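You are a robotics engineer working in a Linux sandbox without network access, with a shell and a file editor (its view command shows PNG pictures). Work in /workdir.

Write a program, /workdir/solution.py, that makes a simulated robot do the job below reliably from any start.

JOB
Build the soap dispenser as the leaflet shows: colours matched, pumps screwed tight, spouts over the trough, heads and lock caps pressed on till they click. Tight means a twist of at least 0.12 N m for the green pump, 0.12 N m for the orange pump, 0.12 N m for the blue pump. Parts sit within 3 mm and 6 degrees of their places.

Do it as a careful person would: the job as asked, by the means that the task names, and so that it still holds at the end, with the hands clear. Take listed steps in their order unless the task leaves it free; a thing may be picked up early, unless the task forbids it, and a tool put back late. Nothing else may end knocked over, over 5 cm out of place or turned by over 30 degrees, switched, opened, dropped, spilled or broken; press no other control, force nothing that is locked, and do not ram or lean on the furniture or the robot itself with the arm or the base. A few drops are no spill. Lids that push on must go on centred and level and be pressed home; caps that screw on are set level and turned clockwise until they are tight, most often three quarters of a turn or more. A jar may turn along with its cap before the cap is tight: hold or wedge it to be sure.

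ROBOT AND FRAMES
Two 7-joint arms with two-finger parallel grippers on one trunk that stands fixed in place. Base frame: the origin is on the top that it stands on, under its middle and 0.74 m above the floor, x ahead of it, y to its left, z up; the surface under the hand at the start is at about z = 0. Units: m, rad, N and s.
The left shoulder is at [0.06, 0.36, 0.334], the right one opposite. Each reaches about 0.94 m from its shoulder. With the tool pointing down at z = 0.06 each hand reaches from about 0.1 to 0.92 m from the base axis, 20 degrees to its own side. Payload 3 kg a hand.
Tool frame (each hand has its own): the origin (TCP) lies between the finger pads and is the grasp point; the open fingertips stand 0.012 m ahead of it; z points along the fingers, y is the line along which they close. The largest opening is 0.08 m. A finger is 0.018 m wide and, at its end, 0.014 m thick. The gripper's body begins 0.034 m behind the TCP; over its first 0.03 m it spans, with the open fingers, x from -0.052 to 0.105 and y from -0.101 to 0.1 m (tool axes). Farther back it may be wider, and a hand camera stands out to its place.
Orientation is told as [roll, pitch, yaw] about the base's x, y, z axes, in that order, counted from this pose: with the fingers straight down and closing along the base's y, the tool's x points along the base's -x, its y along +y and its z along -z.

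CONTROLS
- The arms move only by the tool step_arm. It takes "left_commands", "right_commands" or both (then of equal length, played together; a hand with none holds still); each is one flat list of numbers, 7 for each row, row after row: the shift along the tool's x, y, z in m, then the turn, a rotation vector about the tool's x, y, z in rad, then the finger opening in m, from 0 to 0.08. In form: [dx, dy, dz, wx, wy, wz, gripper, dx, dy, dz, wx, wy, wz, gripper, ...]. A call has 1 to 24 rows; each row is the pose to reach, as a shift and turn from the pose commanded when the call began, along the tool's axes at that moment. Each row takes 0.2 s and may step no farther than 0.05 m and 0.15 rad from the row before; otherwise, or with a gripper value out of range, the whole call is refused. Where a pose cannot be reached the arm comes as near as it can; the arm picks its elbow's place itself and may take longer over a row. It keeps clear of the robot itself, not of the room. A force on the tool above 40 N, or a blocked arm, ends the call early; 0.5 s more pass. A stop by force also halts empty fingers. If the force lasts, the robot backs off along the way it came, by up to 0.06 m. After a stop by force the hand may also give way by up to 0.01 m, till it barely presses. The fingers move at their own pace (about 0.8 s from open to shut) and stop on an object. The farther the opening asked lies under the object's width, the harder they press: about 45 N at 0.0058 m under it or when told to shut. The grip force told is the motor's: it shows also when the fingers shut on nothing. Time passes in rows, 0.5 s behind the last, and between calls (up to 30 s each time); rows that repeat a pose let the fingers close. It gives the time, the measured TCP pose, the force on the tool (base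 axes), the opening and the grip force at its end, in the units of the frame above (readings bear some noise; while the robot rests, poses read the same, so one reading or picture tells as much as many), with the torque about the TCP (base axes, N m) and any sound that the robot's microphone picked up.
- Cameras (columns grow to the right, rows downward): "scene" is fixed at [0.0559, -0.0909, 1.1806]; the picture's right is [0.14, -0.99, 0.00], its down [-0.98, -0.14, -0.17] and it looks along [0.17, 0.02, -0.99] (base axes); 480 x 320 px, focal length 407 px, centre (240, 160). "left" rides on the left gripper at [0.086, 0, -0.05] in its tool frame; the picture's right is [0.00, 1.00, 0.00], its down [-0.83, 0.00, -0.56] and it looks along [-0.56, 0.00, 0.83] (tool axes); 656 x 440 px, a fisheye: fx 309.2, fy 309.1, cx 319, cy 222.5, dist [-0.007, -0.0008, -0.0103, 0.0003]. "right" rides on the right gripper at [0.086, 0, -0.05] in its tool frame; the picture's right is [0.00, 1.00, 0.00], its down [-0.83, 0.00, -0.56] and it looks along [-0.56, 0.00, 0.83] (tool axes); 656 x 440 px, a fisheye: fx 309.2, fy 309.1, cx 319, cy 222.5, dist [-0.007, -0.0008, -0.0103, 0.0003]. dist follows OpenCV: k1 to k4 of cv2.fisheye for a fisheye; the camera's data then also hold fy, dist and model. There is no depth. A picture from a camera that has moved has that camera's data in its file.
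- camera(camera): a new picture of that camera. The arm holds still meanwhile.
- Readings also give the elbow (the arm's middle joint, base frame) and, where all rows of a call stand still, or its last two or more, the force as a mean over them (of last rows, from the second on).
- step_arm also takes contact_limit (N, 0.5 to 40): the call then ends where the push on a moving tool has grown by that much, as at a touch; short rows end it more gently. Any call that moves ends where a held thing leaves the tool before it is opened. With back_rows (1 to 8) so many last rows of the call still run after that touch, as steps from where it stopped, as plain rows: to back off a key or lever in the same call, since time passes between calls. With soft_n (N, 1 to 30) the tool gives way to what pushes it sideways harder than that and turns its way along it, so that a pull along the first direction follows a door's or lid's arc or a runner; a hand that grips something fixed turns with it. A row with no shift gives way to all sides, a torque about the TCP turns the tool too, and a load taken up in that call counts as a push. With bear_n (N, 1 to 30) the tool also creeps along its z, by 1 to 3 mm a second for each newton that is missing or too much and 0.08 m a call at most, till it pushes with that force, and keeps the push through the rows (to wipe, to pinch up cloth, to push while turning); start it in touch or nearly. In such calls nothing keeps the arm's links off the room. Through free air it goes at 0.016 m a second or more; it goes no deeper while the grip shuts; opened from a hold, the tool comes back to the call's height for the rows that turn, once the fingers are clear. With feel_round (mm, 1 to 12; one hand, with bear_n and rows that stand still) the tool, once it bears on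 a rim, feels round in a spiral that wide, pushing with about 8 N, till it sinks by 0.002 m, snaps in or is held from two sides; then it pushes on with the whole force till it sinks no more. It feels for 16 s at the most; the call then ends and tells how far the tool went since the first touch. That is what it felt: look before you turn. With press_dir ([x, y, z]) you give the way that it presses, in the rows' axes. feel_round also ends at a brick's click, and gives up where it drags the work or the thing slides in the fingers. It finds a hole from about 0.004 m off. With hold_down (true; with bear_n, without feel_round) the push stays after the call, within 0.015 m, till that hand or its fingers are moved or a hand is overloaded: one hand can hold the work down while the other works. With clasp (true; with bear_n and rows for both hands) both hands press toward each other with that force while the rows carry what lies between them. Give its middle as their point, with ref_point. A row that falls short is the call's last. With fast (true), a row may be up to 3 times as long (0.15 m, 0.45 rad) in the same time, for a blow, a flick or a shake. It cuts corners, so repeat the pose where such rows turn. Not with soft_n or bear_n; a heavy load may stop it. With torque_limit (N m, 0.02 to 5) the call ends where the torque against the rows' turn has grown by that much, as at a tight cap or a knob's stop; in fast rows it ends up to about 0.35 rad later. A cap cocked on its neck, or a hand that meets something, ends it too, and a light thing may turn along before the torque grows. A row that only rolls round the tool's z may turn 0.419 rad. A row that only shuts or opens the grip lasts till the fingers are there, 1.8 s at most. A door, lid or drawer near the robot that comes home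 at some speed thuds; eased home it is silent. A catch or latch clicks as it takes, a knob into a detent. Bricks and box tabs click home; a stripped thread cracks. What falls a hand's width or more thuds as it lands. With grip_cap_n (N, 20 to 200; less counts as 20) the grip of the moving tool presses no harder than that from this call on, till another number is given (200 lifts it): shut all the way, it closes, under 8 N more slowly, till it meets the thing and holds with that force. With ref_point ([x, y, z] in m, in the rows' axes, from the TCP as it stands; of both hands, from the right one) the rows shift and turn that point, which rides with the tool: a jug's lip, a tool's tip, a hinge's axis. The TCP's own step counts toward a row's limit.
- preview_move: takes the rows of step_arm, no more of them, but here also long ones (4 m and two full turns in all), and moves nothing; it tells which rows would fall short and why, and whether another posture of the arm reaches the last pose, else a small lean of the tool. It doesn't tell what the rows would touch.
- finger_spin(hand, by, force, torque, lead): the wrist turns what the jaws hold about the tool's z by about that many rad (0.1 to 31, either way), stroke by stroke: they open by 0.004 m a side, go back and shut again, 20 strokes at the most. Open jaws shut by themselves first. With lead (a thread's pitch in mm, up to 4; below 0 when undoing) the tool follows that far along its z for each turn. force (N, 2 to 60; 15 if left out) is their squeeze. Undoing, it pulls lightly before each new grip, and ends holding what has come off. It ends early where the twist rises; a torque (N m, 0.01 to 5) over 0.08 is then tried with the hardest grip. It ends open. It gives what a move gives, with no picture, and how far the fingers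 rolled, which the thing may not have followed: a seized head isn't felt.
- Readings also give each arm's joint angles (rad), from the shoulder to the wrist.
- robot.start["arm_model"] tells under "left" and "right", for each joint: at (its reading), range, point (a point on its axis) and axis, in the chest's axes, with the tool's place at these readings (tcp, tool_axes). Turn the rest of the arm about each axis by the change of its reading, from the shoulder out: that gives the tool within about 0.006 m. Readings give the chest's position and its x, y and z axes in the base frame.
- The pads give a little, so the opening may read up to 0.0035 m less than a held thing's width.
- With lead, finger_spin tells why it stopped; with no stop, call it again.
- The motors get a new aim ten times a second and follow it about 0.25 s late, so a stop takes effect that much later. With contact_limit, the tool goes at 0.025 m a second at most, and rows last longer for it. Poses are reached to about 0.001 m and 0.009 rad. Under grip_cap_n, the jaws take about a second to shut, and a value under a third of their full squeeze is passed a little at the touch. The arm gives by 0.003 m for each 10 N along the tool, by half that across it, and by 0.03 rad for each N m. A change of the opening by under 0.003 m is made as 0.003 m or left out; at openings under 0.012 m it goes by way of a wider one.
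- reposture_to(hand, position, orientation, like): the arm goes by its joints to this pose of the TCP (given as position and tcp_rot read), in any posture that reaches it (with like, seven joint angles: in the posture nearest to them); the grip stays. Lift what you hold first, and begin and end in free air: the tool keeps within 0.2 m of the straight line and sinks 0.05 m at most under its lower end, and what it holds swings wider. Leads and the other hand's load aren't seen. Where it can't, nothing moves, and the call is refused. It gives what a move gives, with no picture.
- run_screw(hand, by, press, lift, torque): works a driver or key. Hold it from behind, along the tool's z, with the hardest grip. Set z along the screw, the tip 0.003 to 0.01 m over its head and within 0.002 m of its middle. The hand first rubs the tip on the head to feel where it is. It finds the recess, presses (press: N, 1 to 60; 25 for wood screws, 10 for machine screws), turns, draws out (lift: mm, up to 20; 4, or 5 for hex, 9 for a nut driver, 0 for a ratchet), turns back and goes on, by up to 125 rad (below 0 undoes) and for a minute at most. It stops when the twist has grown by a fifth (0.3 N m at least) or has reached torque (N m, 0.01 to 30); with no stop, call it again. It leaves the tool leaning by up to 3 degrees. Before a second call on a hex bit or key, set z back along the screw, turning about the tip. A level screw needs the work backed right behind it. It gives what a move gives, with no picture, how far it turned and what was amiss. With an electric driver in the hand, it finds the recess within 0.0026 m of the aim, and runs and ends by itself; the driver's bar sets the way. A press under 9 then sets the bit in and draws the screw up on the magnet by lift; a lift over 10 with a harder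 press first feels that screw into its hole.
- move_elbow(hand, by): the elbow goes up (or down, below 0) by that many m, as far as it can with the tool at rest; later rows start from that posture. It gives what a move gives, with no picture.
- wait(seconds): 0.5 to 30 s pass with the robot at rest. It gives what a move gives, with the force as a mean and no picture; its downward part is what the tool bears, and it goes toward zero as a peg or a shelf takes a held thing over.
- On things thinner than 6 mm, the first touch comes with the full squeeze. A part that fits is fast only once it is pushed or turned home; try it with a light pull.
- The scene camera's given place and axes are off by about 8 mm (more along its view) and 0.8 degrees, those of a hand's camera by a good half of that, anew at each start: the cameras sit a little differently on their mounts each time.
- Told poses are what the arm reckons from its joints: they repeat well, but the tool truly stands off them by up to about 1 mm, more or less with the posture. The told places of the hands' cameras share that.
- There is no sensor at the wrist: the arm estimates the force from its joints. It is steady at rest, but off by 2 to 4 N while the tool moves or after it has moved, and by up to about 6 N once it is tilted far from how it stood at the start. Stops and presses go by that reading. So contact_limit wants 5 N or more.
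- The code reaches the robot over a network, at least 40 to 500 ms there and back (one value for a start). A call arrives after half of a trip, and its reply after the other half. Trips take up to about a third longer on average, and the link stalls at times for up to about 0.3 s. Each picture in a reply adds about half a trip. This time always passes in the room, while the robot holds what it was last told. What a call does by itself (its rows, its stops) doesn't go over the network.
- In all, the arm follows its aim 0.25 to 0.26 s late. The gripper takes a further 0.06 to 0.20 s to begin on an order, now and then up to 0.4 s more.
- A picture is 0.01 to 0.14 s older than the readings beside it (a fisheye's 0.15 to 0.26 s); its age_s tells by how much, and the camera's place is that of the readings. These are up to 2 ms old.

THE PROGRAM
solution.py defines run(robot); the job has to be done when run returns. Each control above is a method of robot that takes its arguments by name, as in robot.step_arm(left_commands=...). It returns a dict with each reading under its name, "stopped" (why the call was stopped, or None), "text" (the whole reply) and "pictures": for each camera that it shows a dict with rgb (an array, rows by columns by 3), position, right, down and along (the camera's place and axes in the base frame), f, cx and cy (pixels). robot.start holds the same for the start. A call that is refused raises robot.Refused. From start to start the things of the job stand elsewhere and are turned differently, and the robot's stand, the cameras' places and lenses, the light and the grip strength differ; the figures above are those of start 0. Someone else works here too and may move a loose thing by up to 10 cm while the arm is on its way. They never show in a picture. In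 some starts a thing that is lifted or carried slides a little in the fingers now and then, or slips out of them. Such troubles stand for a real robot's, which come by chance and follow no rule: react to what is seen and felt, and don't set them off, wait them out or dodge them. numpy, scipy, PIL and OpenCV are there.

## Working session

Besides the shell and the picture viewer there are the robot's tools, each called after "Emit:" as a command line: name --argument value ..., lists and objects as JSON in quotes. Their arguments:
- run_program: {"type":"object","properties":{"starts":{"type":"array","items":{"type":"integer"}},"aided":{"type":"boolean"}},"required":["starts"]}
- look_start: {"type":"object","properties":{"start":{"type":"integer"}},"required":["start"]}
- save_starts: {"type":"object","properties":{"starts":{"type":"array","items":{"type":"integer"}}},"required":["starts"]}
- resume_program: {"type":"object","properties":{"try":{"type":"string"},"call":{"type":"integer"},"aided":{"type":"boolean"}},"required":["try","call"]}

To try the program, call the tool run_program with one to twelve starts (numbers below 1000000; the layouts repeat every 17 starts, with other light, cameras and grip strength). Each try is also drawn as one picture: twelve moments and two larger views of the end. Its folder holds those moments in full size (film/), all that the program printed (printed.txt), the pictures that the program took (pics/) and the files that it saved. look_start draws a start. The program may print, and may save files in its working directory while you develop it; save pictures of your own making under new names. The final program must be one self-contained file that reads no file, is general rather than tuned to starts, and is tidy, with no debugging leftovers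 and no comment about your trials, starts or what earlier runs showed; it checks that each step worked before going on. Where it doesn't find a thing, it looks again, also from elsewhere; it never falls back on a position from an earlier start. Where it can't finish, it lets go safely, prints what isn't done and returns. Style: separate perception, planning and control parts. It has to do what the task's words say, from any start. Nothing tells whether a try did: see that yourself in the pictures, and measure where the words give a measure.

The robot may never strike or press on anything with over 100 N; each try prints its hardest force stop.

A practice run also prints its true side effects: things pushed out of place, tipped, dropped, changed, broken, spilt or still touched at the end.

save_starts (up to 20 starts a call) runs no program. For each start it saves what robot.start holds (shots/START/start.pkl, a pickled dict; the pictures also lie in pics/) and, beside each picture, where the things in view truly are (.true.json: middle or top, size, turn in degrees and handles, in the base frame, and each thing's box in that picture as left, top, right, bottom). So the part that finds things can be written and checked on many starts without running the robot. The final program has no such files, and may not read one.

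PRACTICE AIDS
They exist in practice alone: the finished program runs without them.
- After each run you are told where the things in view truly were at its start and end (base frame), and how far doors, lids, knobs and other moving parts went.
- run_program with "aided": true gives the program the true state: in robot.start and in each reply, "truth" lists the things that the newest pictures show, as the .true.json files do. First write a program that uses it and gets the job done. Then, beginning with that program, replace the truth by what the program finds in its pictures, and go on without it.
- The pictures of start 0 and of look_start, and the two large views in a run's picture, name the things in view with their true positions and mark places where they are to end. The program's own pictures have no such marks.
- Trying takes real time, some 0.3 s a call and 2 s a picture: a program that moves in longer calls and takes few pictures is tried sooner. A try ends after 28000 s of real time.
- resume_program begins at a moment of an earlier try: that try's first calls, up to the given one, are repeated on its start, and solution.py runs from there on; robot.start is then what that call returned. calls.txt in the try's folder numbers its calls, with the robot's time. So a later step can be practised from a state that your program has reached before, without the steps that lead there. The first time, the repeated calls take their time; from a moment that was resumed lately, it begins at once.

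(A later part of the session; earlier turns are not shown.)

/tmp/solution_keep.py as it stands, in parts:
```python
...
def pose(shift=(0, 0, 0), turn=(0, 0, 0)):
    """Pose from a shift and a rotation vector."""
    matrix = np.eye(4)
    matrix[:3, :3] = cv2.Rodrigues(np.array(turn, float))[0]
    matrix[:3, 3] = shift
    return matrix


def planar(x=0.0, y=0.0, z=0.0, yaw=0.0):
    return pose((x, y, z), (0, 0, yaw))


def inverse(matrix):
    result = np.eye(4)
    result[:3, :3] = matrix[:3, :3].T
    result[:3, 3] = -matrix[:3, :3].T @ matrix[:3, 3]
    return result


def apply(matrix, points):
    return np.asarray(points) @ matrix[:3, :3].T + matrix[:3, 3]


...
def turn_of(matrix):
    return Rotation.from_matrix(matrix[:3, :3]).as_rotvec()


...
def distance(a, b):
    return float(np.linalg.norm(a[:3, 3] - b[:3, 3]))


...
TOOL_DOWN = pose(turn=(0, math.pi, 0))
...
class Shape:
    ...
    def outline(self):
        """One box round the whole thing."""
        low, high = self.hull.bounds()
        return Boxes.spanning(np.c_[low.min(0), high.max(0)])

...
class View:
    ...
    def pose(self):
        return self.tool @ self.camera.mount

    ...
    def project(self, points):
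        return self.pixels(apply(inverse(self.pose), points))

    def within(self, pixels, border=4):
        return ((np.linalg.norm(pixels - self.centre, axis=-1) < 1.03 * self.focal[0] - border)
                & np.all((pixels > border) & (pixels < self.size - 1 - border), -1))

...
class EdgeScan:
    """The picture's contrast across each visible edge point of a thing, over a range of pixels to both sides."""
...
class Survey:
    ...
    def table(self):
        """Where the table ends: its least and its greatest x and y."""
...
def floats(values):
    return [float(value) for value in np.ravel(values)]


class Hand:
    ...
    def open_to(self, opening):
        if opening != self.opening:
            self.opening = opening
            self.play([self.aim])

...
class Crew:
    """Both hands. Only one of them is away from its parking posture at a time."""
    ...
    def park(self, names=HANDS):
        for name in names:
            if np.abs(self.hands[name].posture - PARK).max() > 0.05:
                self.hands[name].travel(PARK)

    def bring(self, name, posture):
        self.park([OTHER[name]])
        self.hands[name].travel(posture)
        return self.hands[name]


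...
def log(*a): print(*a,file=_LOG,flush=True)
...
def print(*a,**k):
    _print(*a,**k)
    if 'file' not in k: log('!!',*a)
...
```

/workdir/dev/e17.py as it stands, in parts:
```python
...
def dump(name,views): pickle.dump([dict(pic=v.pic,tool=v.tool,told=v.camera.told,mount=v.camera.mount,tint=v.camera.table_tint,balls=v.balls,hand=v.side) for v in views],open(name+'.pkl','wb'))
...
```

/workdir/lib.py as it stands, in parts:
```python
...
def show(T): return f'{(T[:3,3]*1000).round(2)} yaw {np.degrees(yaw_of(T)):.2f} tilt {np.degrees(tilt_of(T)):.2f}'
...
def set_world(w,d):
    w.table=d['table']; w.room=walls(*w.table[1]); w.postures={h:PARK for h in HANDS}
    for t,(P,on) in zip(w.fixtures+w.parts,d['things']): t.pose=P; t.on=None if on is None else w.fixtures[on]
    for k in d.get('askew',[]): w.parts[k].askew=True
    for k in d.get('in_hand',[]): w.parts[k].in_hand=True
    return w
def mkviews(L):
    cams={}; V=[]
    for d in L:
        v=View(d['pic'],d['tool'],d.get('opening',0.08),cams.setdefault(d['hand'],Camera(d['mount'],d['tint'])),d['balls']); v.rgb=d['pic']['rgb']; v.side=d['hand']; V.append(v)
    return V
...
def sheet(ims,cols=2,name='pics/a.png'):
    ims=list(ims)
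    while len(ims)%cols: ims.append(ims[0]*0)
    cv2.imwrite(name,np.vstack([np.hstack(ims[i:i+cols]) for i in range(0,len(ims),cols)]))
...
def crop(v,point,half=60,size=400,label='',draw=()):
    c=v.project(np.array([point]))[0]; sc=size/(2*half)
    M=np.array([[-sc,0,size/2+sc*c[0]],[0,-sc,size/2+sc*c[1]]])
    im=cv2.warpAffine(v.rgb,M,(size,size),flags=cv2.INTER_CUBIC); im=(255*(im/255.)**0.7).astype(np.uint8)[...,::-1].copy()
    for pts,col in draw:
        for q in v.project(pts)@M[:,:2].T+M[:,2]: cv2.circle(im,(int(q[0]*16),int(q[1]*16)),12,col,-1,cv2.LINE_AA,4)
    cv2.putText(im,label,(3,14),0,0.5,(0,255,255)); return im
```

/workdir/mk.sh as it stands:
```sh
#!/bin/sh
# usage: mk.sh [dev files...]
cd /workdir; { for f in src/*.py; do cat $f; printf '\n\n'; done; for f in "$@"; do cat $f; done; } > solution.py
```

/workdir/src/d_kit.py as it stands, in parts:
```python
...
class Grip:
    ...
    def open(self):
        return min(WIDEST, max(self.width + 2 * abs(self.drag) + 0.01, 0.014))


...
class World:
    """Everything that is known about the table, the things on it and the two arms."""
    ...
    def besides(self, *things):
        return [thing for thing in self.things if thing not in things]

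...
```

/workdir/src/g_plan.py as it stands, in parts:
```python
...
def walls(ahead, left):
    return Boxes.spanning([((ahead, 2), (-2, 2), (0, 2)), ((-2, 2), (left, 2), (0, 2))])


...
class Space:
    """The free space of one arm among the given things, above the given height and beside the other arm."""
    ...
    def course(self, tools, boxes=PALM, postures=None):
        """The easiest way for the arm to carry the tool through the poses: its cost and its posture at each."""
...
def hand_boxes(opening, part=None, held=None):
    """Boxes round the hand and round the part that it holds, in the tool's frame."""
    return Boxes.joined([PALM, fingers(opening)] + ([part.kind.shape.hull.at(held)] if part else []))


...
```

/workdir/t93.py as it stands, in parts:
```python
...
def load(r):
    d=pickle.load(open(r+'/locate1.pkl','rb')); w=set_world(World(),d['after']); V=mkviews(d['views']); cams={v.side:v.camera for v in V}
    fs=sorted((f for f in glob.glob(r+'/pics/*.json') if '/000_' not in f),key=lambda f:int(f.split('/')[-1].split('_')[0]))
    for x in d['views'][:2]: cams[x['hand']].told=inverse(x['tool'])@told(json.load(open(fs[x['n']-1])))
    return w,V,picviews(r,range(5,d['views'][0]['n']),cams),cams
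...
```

View /workdir/pics/a.png

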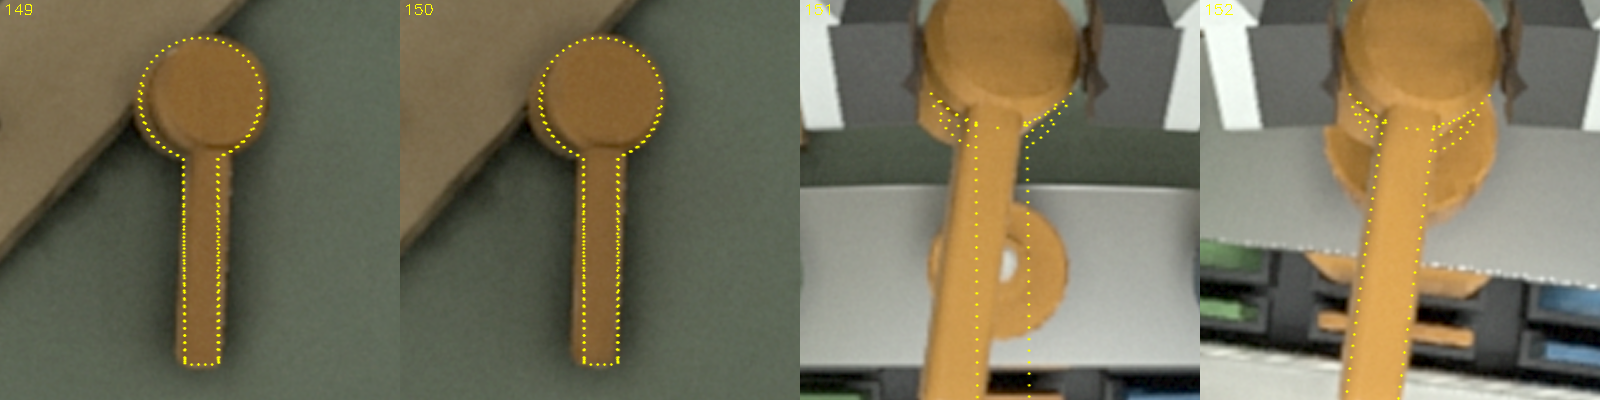

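```bash
cd /workdir && cat > t127.py <<'EOF'
import re,glob
rows=[]
for f in sorted(glob.glob('runs/0[34][0-9]_*/log.txt')):
    if f<'runs/037': continue
    B=open(f).read().split('\n== ')
    for b in B:
        m=re.match(r't=\S+ cpu=\d+ take (\w+) pump head (\w+) grip#(\S+) (\S+) (RELAY)?',b)
        if not m or 'took True' not in b: continue
        pre,post=b.split('took True')
        t=re.findall(r'pump head True T\[.*?\] yaw(\S+) tilt(\d+)/(\d+)',pre)
        s=re.findall(r'fit v\d+ \w+ pump head 0.5 .*?\] (\S+)/',post)
        h=re.findall(r'after T\[(.*?)\] yaw(\S+) tilt(\d+)/\d+ d=\[.*?\|\S+ \S+ (\S+)\]',post)
        if h and not m[5]: rows.append((f[5:-8],m[1],m[3],t[-1][1:] if t else None,[float(x) for x in s[1::2]],[(a[1],a[2],a[3]) for a in h]))
print(len(rows))
import numpy as np
ok=[r for r in rows if int(r[5][-1][1])<3 and abs(float(r[5][-1][0]))<2 and (not r[3] or r[3][0]=='0')]
print('support ok',np.percentile([min(r[4]) for r in ok],[0,5,20,50,90]),'dyaw',np.percentile([abs(float(r[5][0][2])) for r in ok],[50,90,100]))
for r in rows:
    if r not in ok: print(*r)
EOF
python t127.py
```

```text
92
support ok [0.23  0.3   0.404 0.49  0.7  ] dyaw [ 0.2   0.68 13.9 ]
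037_start58 orange 12 ('0', '0') [0.47, 0.31] [('-1.7', '1', '-6.3'), ('-2.0', '1', '0.0')]
037_start62 orange 3 ('24', '23') [0.45, 0.45] [('-1.1', '10', '-0.3'), ('-0.4', '10', '-0.1')]
038_start68 blue 25 ('22', '13') [0.6, 0.57] [('-0.0', '9', '-8.6'), ('0.5', '9', '-0.0')]
038_start73 blue 11 ('180', '0') [0.0, 0.23] [('-179.8', '180', '0.0'), ('179.7', '180', '0.0')]
038_start73 blue 1 ('180', '0') [0.43, 0.47] [('179.3', '180', '-0.1'), ('179.4', '180', '-0.1')]
039_start79 orange 33 ('24', '24') [0.24, 0.25] [('-0.6', '1', '-0.0'), ('-0.1', '1', '-0.0')]
042_start85 blue 25 ('22', '17') [0.47, 0.35, 0.36] [('0.3', '8', '-10.6'), ('-0.3', '8', '-0.1'), ('-0.0', '8', '-0.3')]
042_start91 green 3 ('17', '15') [0.55, 0.39] [('0.2', '2', '-0.3'), ('-0.3', '2', '-0.1')]
042_start96 orange 23 ('24', '19') [0.43, 0.48] [('-1.2', '16', '-7.8'), ('-1.5', '16', '0.0')]
```

```bash
cd /workdir && ls dev; cat t25.py | head -30; cat dev/oracle2.py 2>/dev/null | head -40; grep -c . runs/025_start0/calls.txt; sed -n 1,6p runs/025_start0/printed.txt | cut -c1-400
```

```text
b_shape_old.py
base.py
drop.py
e1.py
e10.py
e11.py
e12.py
e13.py
e14.py
e15.py
e16.py
e17.py
e18.py
e19.py
e2.py
e3.py
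e4.py
e5.py
e6.py
e7.py
e8.py
e9.py
exp_b.py
exp_r.py
exp_slide.py
hook.py
src_ctx7
src_ctx9
stub0.py
from lib import *
import re
o=pickle.load(open('runs/025_start0/oracle.pkl','rb'))
rows=[]
for az,yaw,tilt,z,op,A,B,t in o:
    m=re.search(r'short: row 2 \(row 2: (.*?); short by ([\d.]+) m and ([\d.]+)',t)
    if m and 'body' in m[1]:
        T=shifted(B,unit(A[:3,3]-B[:3,3])*float(m[2])); rows.append((az,yaw,tilt,z,op,T))
for top in (0.06,0.08,0.09,0.1,0.11):
    P=np.array([(0.06,-0.36,z) for z in np.linspace(0,top,12)])
    g=np.array([hand_boxes(op).at(T).gaps_to_points(P).min() for *_,op,T in rows])*1000
    print(top,np.percentile(g,[0,10,50,90,100]).round(1))
P=np.array([(0.06,-0.36,z) for z in np.linspace(0,0.09,12)])
import collections; D=collections.defaultdict(list)
for az,yaw,tilt,z,op,T in rows: D[z,yaw,tilt].append(hand_boxes(op).at(T).gaps_to_points(P).min()*1000)
for z in (0.018,0.06,0.12):
    print(z,' | '.join(' '.join(f'{np.mean(D[z,y,t]):3.0f}' if D[z,y,t] else '  -' for t in (0,15,30,45)) for y in (0,30,60,90,120,150,180,210)))
304
```

```bash
cd /workdir && cat > t128.py <<'EOF'
from lib import *
run='runs/'+sys.argv[1]; d=pickle.load(open(f'{run}/locate{sys.argv[2]}.pkl','rb')); w=set_world(World(),d['after']); p=w.parts[int(sys.argv[3])]
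V=mkviews(d['views']); c=apply(p.pose,p.kind.shape.outline.poses[0][:3,3]); print(show(p.pose))
V=sorted([v for v in V if v.within(v.project(c[None]))[0]],key=lambda v:distance(v.pose,p.pose))[:4]
sheet([crop(v,c,int(sys.argv[4]),400,f'{distance(v.pose,p.pose):.2f}',[(EdgeScan(p,p.pose,v,w.besides(p),3).points[::2],(0,255,255))]) for v in V],4)
EOF
python t128.py 042_start89 4 8 70
```

```text
[ 147.66 -325.81   19.08] yaw -105.00 tilt 180.00
```

View /workdir/pics/a.png

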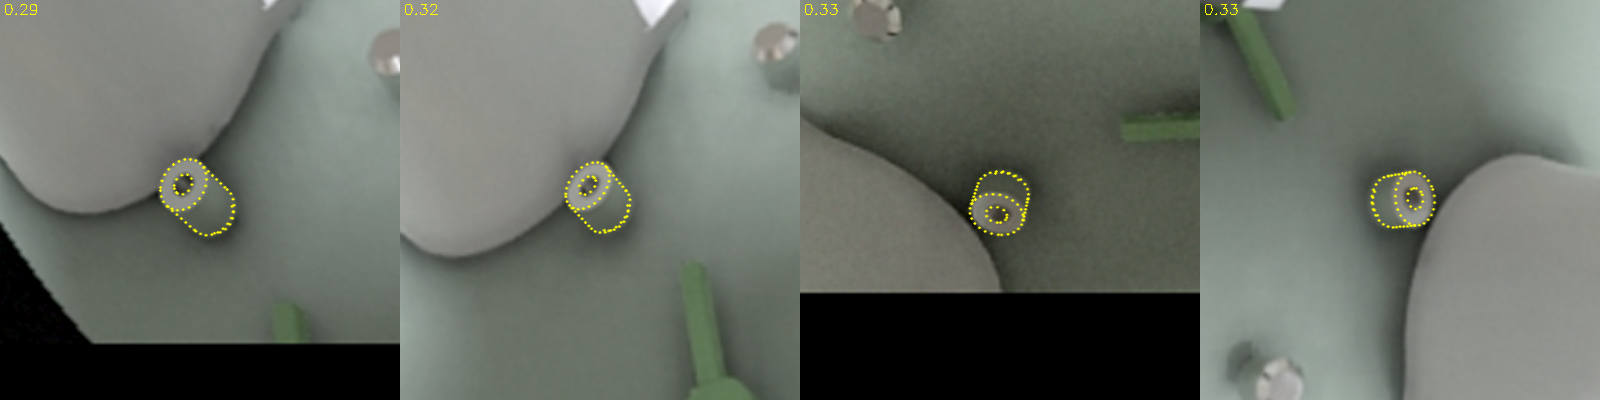

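```bash
cd /workdir && python t25.py; grep -l "oracle" dev/*.py; cat $(grep -l "oracle" dev/*.py | tail -1); python - <<'EOF'
import pickle
o=pickle.load(open('/workdir/runs/025_start0/oracle.pkl','rb'))
print(len(o)); 
for r in o[:3]: print(r[:5],r[-1][:400])
EOF
```

```text
0.06 [ 87.5  95.6 106.1 127.1 192.5]
0.08 [ 87.5  95.2 104.1 117.2 179.7]
0.09 [ 87.5  95.  103.4 113.2 173.7]
0.1 [ 87.5  94.6 103.  110.9 168.2]
0.11 [ 87.6  94.5 102.7 109.9 163.1]
0.018 105 106 106 107 |   - 104 101 104 |  99  97  94  95 | 102 102 102 100 | 100  95  94  94 | 106 104 104  92 | 104 105 103  96 | 105 103 103  92
0.06 112 117 117  98 |   - 122 114 110 | 100  97  94  95 | 103 103 102 101 | 101  98  95  95 | 107 108   - 111 | 114 110 109  98 | 113 108 110 110
0.12   -   -   -   - |   - 174   - 114 |   - 102 110 117 |   - 113 113 112 |   - 103   - 118 |   -   - 117 114 |   -   - 102   - |   - 115 113 116
dev/e19.py
dev/exp_r.py
import re,pickle
def run(robot):
    np.set_printoptions(precision=3,suppress=True,linewidth=170)
    w=World(); crew=Crew(robot,w); h=crew.hands['left']; arm=h.arm
    h.opening=h.width
    h.move(shifted(h.pose,(0.02,0.02,0.0)))
    print(h.posture,h.pose[:3,3],h.stopped)
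    out=[]
    for k in range(40):
        d=RANDOM.normal(size=6)*(1,1,1,5,5,5); d/=np.linalg.norm(d/(1,1,1,5,5,5)); d[:3]-=0.5*np.array([1,1,0.5])
        rows=[];T=[]
        for i in range(1,25):
            t=shifted(h.pose,0.003*i*d[:3]); t[:3,:3]=pose(turn=0.003*i*d[3:])[:3,:3]@t[:3,:3]; T.append(t)
            st=inverse(h.pose)@t; rows.append([*st[:3,3],*turn_of(st),0.054])
        r=robot.preview_move(left_commands=floats(rows)); out.append((T,r['text']))
    pickle.dump((h.posture,h.pose,out),open('oracle.pkl','wb'))
288
(0, 0, 0, 0.018, 0.03) left hand would fall short: row 2 (row 2: the arm would meet the robot's body; short by 0.172 m and 0.0 rad; no clear posture reaches the last pose from here)
(0, 0, 0, 0.018, 0.08) left hand would fall short: row 2 (row 2: the arm would meet the robot's body; short by 0.172 m and 0.0 rad; no clear posture reaches the last pose from here)
(0, 0, 0, 0.06, 0.03) left hand would fall short: row 2 (row 2: the arm would meet the other arm; short by 0.172 m and 0.0 rad; no clear posture reaches the last pose from here)
```

```bash
cd /workdir && cat > dev/e20.py <<'EOF'
import re,pickle
def run(robot):
    np.set_printoptions(precision=3,suppress=True,linewidth=170)
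    w=World(); d=pickle.load(open('/workdir/found0.pkl','rb')); w.table=d['table']; w.room=walls(*w.table[1])
    for t,(P,on) in zip(w.fixtures+w.parts,d['things']): t.pose=P
    crew=Crew(robot,w); crew.park(); out=[]
    axis=np.array([0.06,0.36,0])
    for name,az in (('left',0),('left',-50),('right',-70)):
        a=math.radians(az); u=np.array([math.cos(a),math.sin(a),0])
        def tool(r,z,tilt,yaw=0):
            T=planar(*(axis+r*u+(0,0,z)),a+math.pi*(tilt>0)+yaw)@TOOL_DOWN@pose(turn=(0,math.radians(tilt),0))
            return T if T[:3,2]@u<0 else planar(*(axis+r*u+(0,0,z)),a+math.pi*(tilt<0)+yaw)@TOOL_DOWN@pose(turn=(0,math.radians(tilt),0))
        for tilt0,tilts in ((50,(52,40,25)),(-33,(-33,-20))):
            A=tool(0.2,0.17,tilt0); h=crew.hands[name]; sp=Space(w,name,w.things)
            c=sp.course([tool(0.16,0.03,tilt0),A],hand_boxes(0.03)) or Space(w,name,[]).course([tool(0.2,0.1,tilt0),A],hand_boxes(0.03))
            if not c: print(name,az,tilt0,'no course'); continue
            try: crew.bring(name,c[1][-1])
            except Trouble as t: print(t); continue
            for op in (0.029,0.055):
              h.open_to(op)
              for tilt in tilts:
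                for z in (0.016,0.03):
                  for yaw in (0,0.3):
                    T=[tool(0.2,z,tilt,yaw)]+[tool(r,z,tilt,yaw) for r in np.arange(0.146,0.079,-0.003)]
                    rows=[[*st[:3,3],*turn_of(st),op] for t in T for st in [inverse(h.aim)@t]]
                    r=robot.preview_move(**{name+'_commands':floats(rows)})['text']
                    out.append((name,az,tilt,z,yaw,op,T,r))
    pickle.dump(out,open('oracle.pkl','wb'))
EOF
./mk.sh dev/e20.py
```

```text
(no output)
```

Emit:
run_program --starts '[0]' --aided true

```text
start 0: the program ran to its end; ended at 90 s after 163 calls; force stops 0; side effects: none; picture: runs/043_start0/film.png
truly, at the start (base frame, m): dispenser stand middle [0.287, -0.115, 0.054], turned -98.0 degrees; green square bottle middle [0.342, 0.374, 0.051], turned -97.0 degrees; green name plate middle [0.235, 0.123, 0.022], turned -103.0 degrees; orange square bottle middle [0.157, 0.097, 0.051], turned 57.0 degrees; orange name plate middle [0.251, 0.191, 0.022], turned -103.0 degrees; blue square bottle middle [0.544, 0.278, 0.051], turned 27.0 degrees; blue name plate middle [0.267, 0.259, 0.022], turned -103.0 degrees; lock bar middle [0.42, -0.141, 0.015], turned -87.0 degrees; drip trough middle [0.419, 0.169, 0.009], turned -95.0 degrees; green pump middle [0.377, -0.501, 0.076], turned -84.0 degrees; green pump head middle [0.209, -0.626, 0.01], turned -15.0 degrees; orange pump middle [0.362, -0.362, 0.076], turned -84.0 degrees; orange pump head middle [0.466, -0.326, 0.01], turned 48.0 degrees; blue pump middle [0.369, -0.431, 0.076], turned -84.0 degrees; blue pump head middle [0.193, -0.505, 0.009], turned -110.0 degrees; lock cap middle [0.261, 0.046, 0.01],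 turned 110.0 degrees
truly, at the end (base frame, m): dispenser stand middle [0.287, -0.115, 0.054], turned -98.0 degrees; green square bottle middle [0.342, 0.374, 0.051], turned -97.0 degrees; green name plate middle [0.235, 0.123, 0.022], turned -103.0 degrees; orange square bottle middle [0.157, 0.097, 0.051], turned 57.0 degrees; orange name plate middle [0.251, 0.191, 0.022], turned -103.0 degrees; blue square bottle middle [0.544, 0.278, 0.051], turned 27.0 degrees; blue name plate middle [0.267, 0.259, 0.022], turned -103.0 degrees; lock bar middle [0.42, -0.141, 0.015], turned -87.0 degrees; drip trough middle [0.419, 0.169, 0.009], turned -95.0 degrees; green pump head middle [0.209, -0.626, 0.01], turned -15.0 degrees; orange pump head middle [0.466, -0.326, 0.01], turned 48.0 degrees; lock cap middle [0.096, -0.141, 0.01], turned -138.0 degrees; slotted block middle [0.251, 0.191, 0.007], turned -103.0 degrees
```

```bash
cd /workdir; wc -l src/*; cat mk.sh; cat ed.py; cat dev/e20.py
```

```text
   103 src/a_geom.py
   199 src/b_shape.py
   105 src/c_arm.py
   322 src/d_kit.py
   347 src/e_view.py
   480 src/f_find.py
   605 src/g_plan.py
   198 src/h_control.py
    94 src/i_scout.py
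   350 src/j_job.py
  2803 total
#!/bin/sh
# usage: mk.sh [dev files...]
cd /workdir; { for f in src/*.py; do cat $f; printf '\n\n'; done; for f in "$@"; do cat $f; done; } > solution.py
def sub(f,a,b):
    f=f if '/' in f or f.endswith('.py') else [x for x in __import__('glob').glob(f'src/{f}_*.py')][0]
    s=open(f).read(); assert s.count(a)==1,(f,a,s.count(a)); open(f,'w').write(s.replace(a,b))
def cut(f,a,b,new):
    f=f if '/' in f or f.endswith('.py') else [x for x in __import__('glob').glob(f'src/{f}_*.py')][0]
    s=open(f).read(); assert s.count(a)==1,(f,a,s.count(a)); i=s.index(a); j=s.index(b,i+1) if b else len(s); open(f,'w').write(s[:i]+new+s[j:])
import re,pickle
def run(robot):
    np.set_printoptions(precision=3,suppress=True,linewidth=170)
    w=World(); d=pickle.load(open('/workdir/found0.pkl','rb')); w.table=d['table']; w.room=walls(*w.table[1])
    for t,(P,on) in zip(w.fixtures+w.parts,d['things']): t.pose=P
    crew=Crew(robot,w); crew.park(); out=[]
    axis=np.array([0.06,0.36,0])
    for name,az in (('left',0),('left',-50),('right',-70)):
        a=math.radians(az); u=np.array([math.cos(a),math.sin(a),0])
        def tool(r,z,tilt,yaw=0):
            T=planar(*(axis+r*u+(0,0,z)),a+math.pi*(tilt>0)+yaw)@TOOL_DOWN@pose(turn=(0,math.radians(tilt),0))
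            return T if T[:3,2]@u<0 else planar(*(axis+r*u+(0,0,z)),a+math.pi*(tilt<0)+yaw)@TOOL_DOWN@pose(turn=(0,math.radians(tilt),0))
        for tilt0,tilts in ((50,(52,40,25)),(-33,(-33,-20))):
            A=tool(0.2,0.17,tilt0); h=crew.hands[name]; sp=Space(w,name,w.things)
            c=sp.course([tool(0.16,0.03,tilt0),A],hand_boxes(0.03)) or Space(w,name,[]).course([tool(0.2,0.1,tilt0),A],hand_boxes(0.03))
            if not c: print(name,az,tilt0,'no course'); continue
            try: crew.bring(name,c[1][-1])
            except Trouble as t: print(t); continue
            for op in (0.029,0.055):
              h.open_to(op)
              for tilt in tilts:
                for z in (0.016,0.03):
                  for yaw in (0,0.3):
                    T=[tool(0.2,z,tilt,yaw)]+[tool(r,z,tilt,yaw) for r in np.arange(0.146,0.079,-0.003)]
                    rows=[[*st[:3,3],*turn_of(st),op] for t in T for st in [inverse(h.aim)@t]]
                    r=robot.preview_move(**{name+'_commands':floats(rows)})['text']
                    out.append((name,az,tilt,z,yaw,op,T,r))
    pickle.dump(out,open('oracle.pkl','wb'))
```

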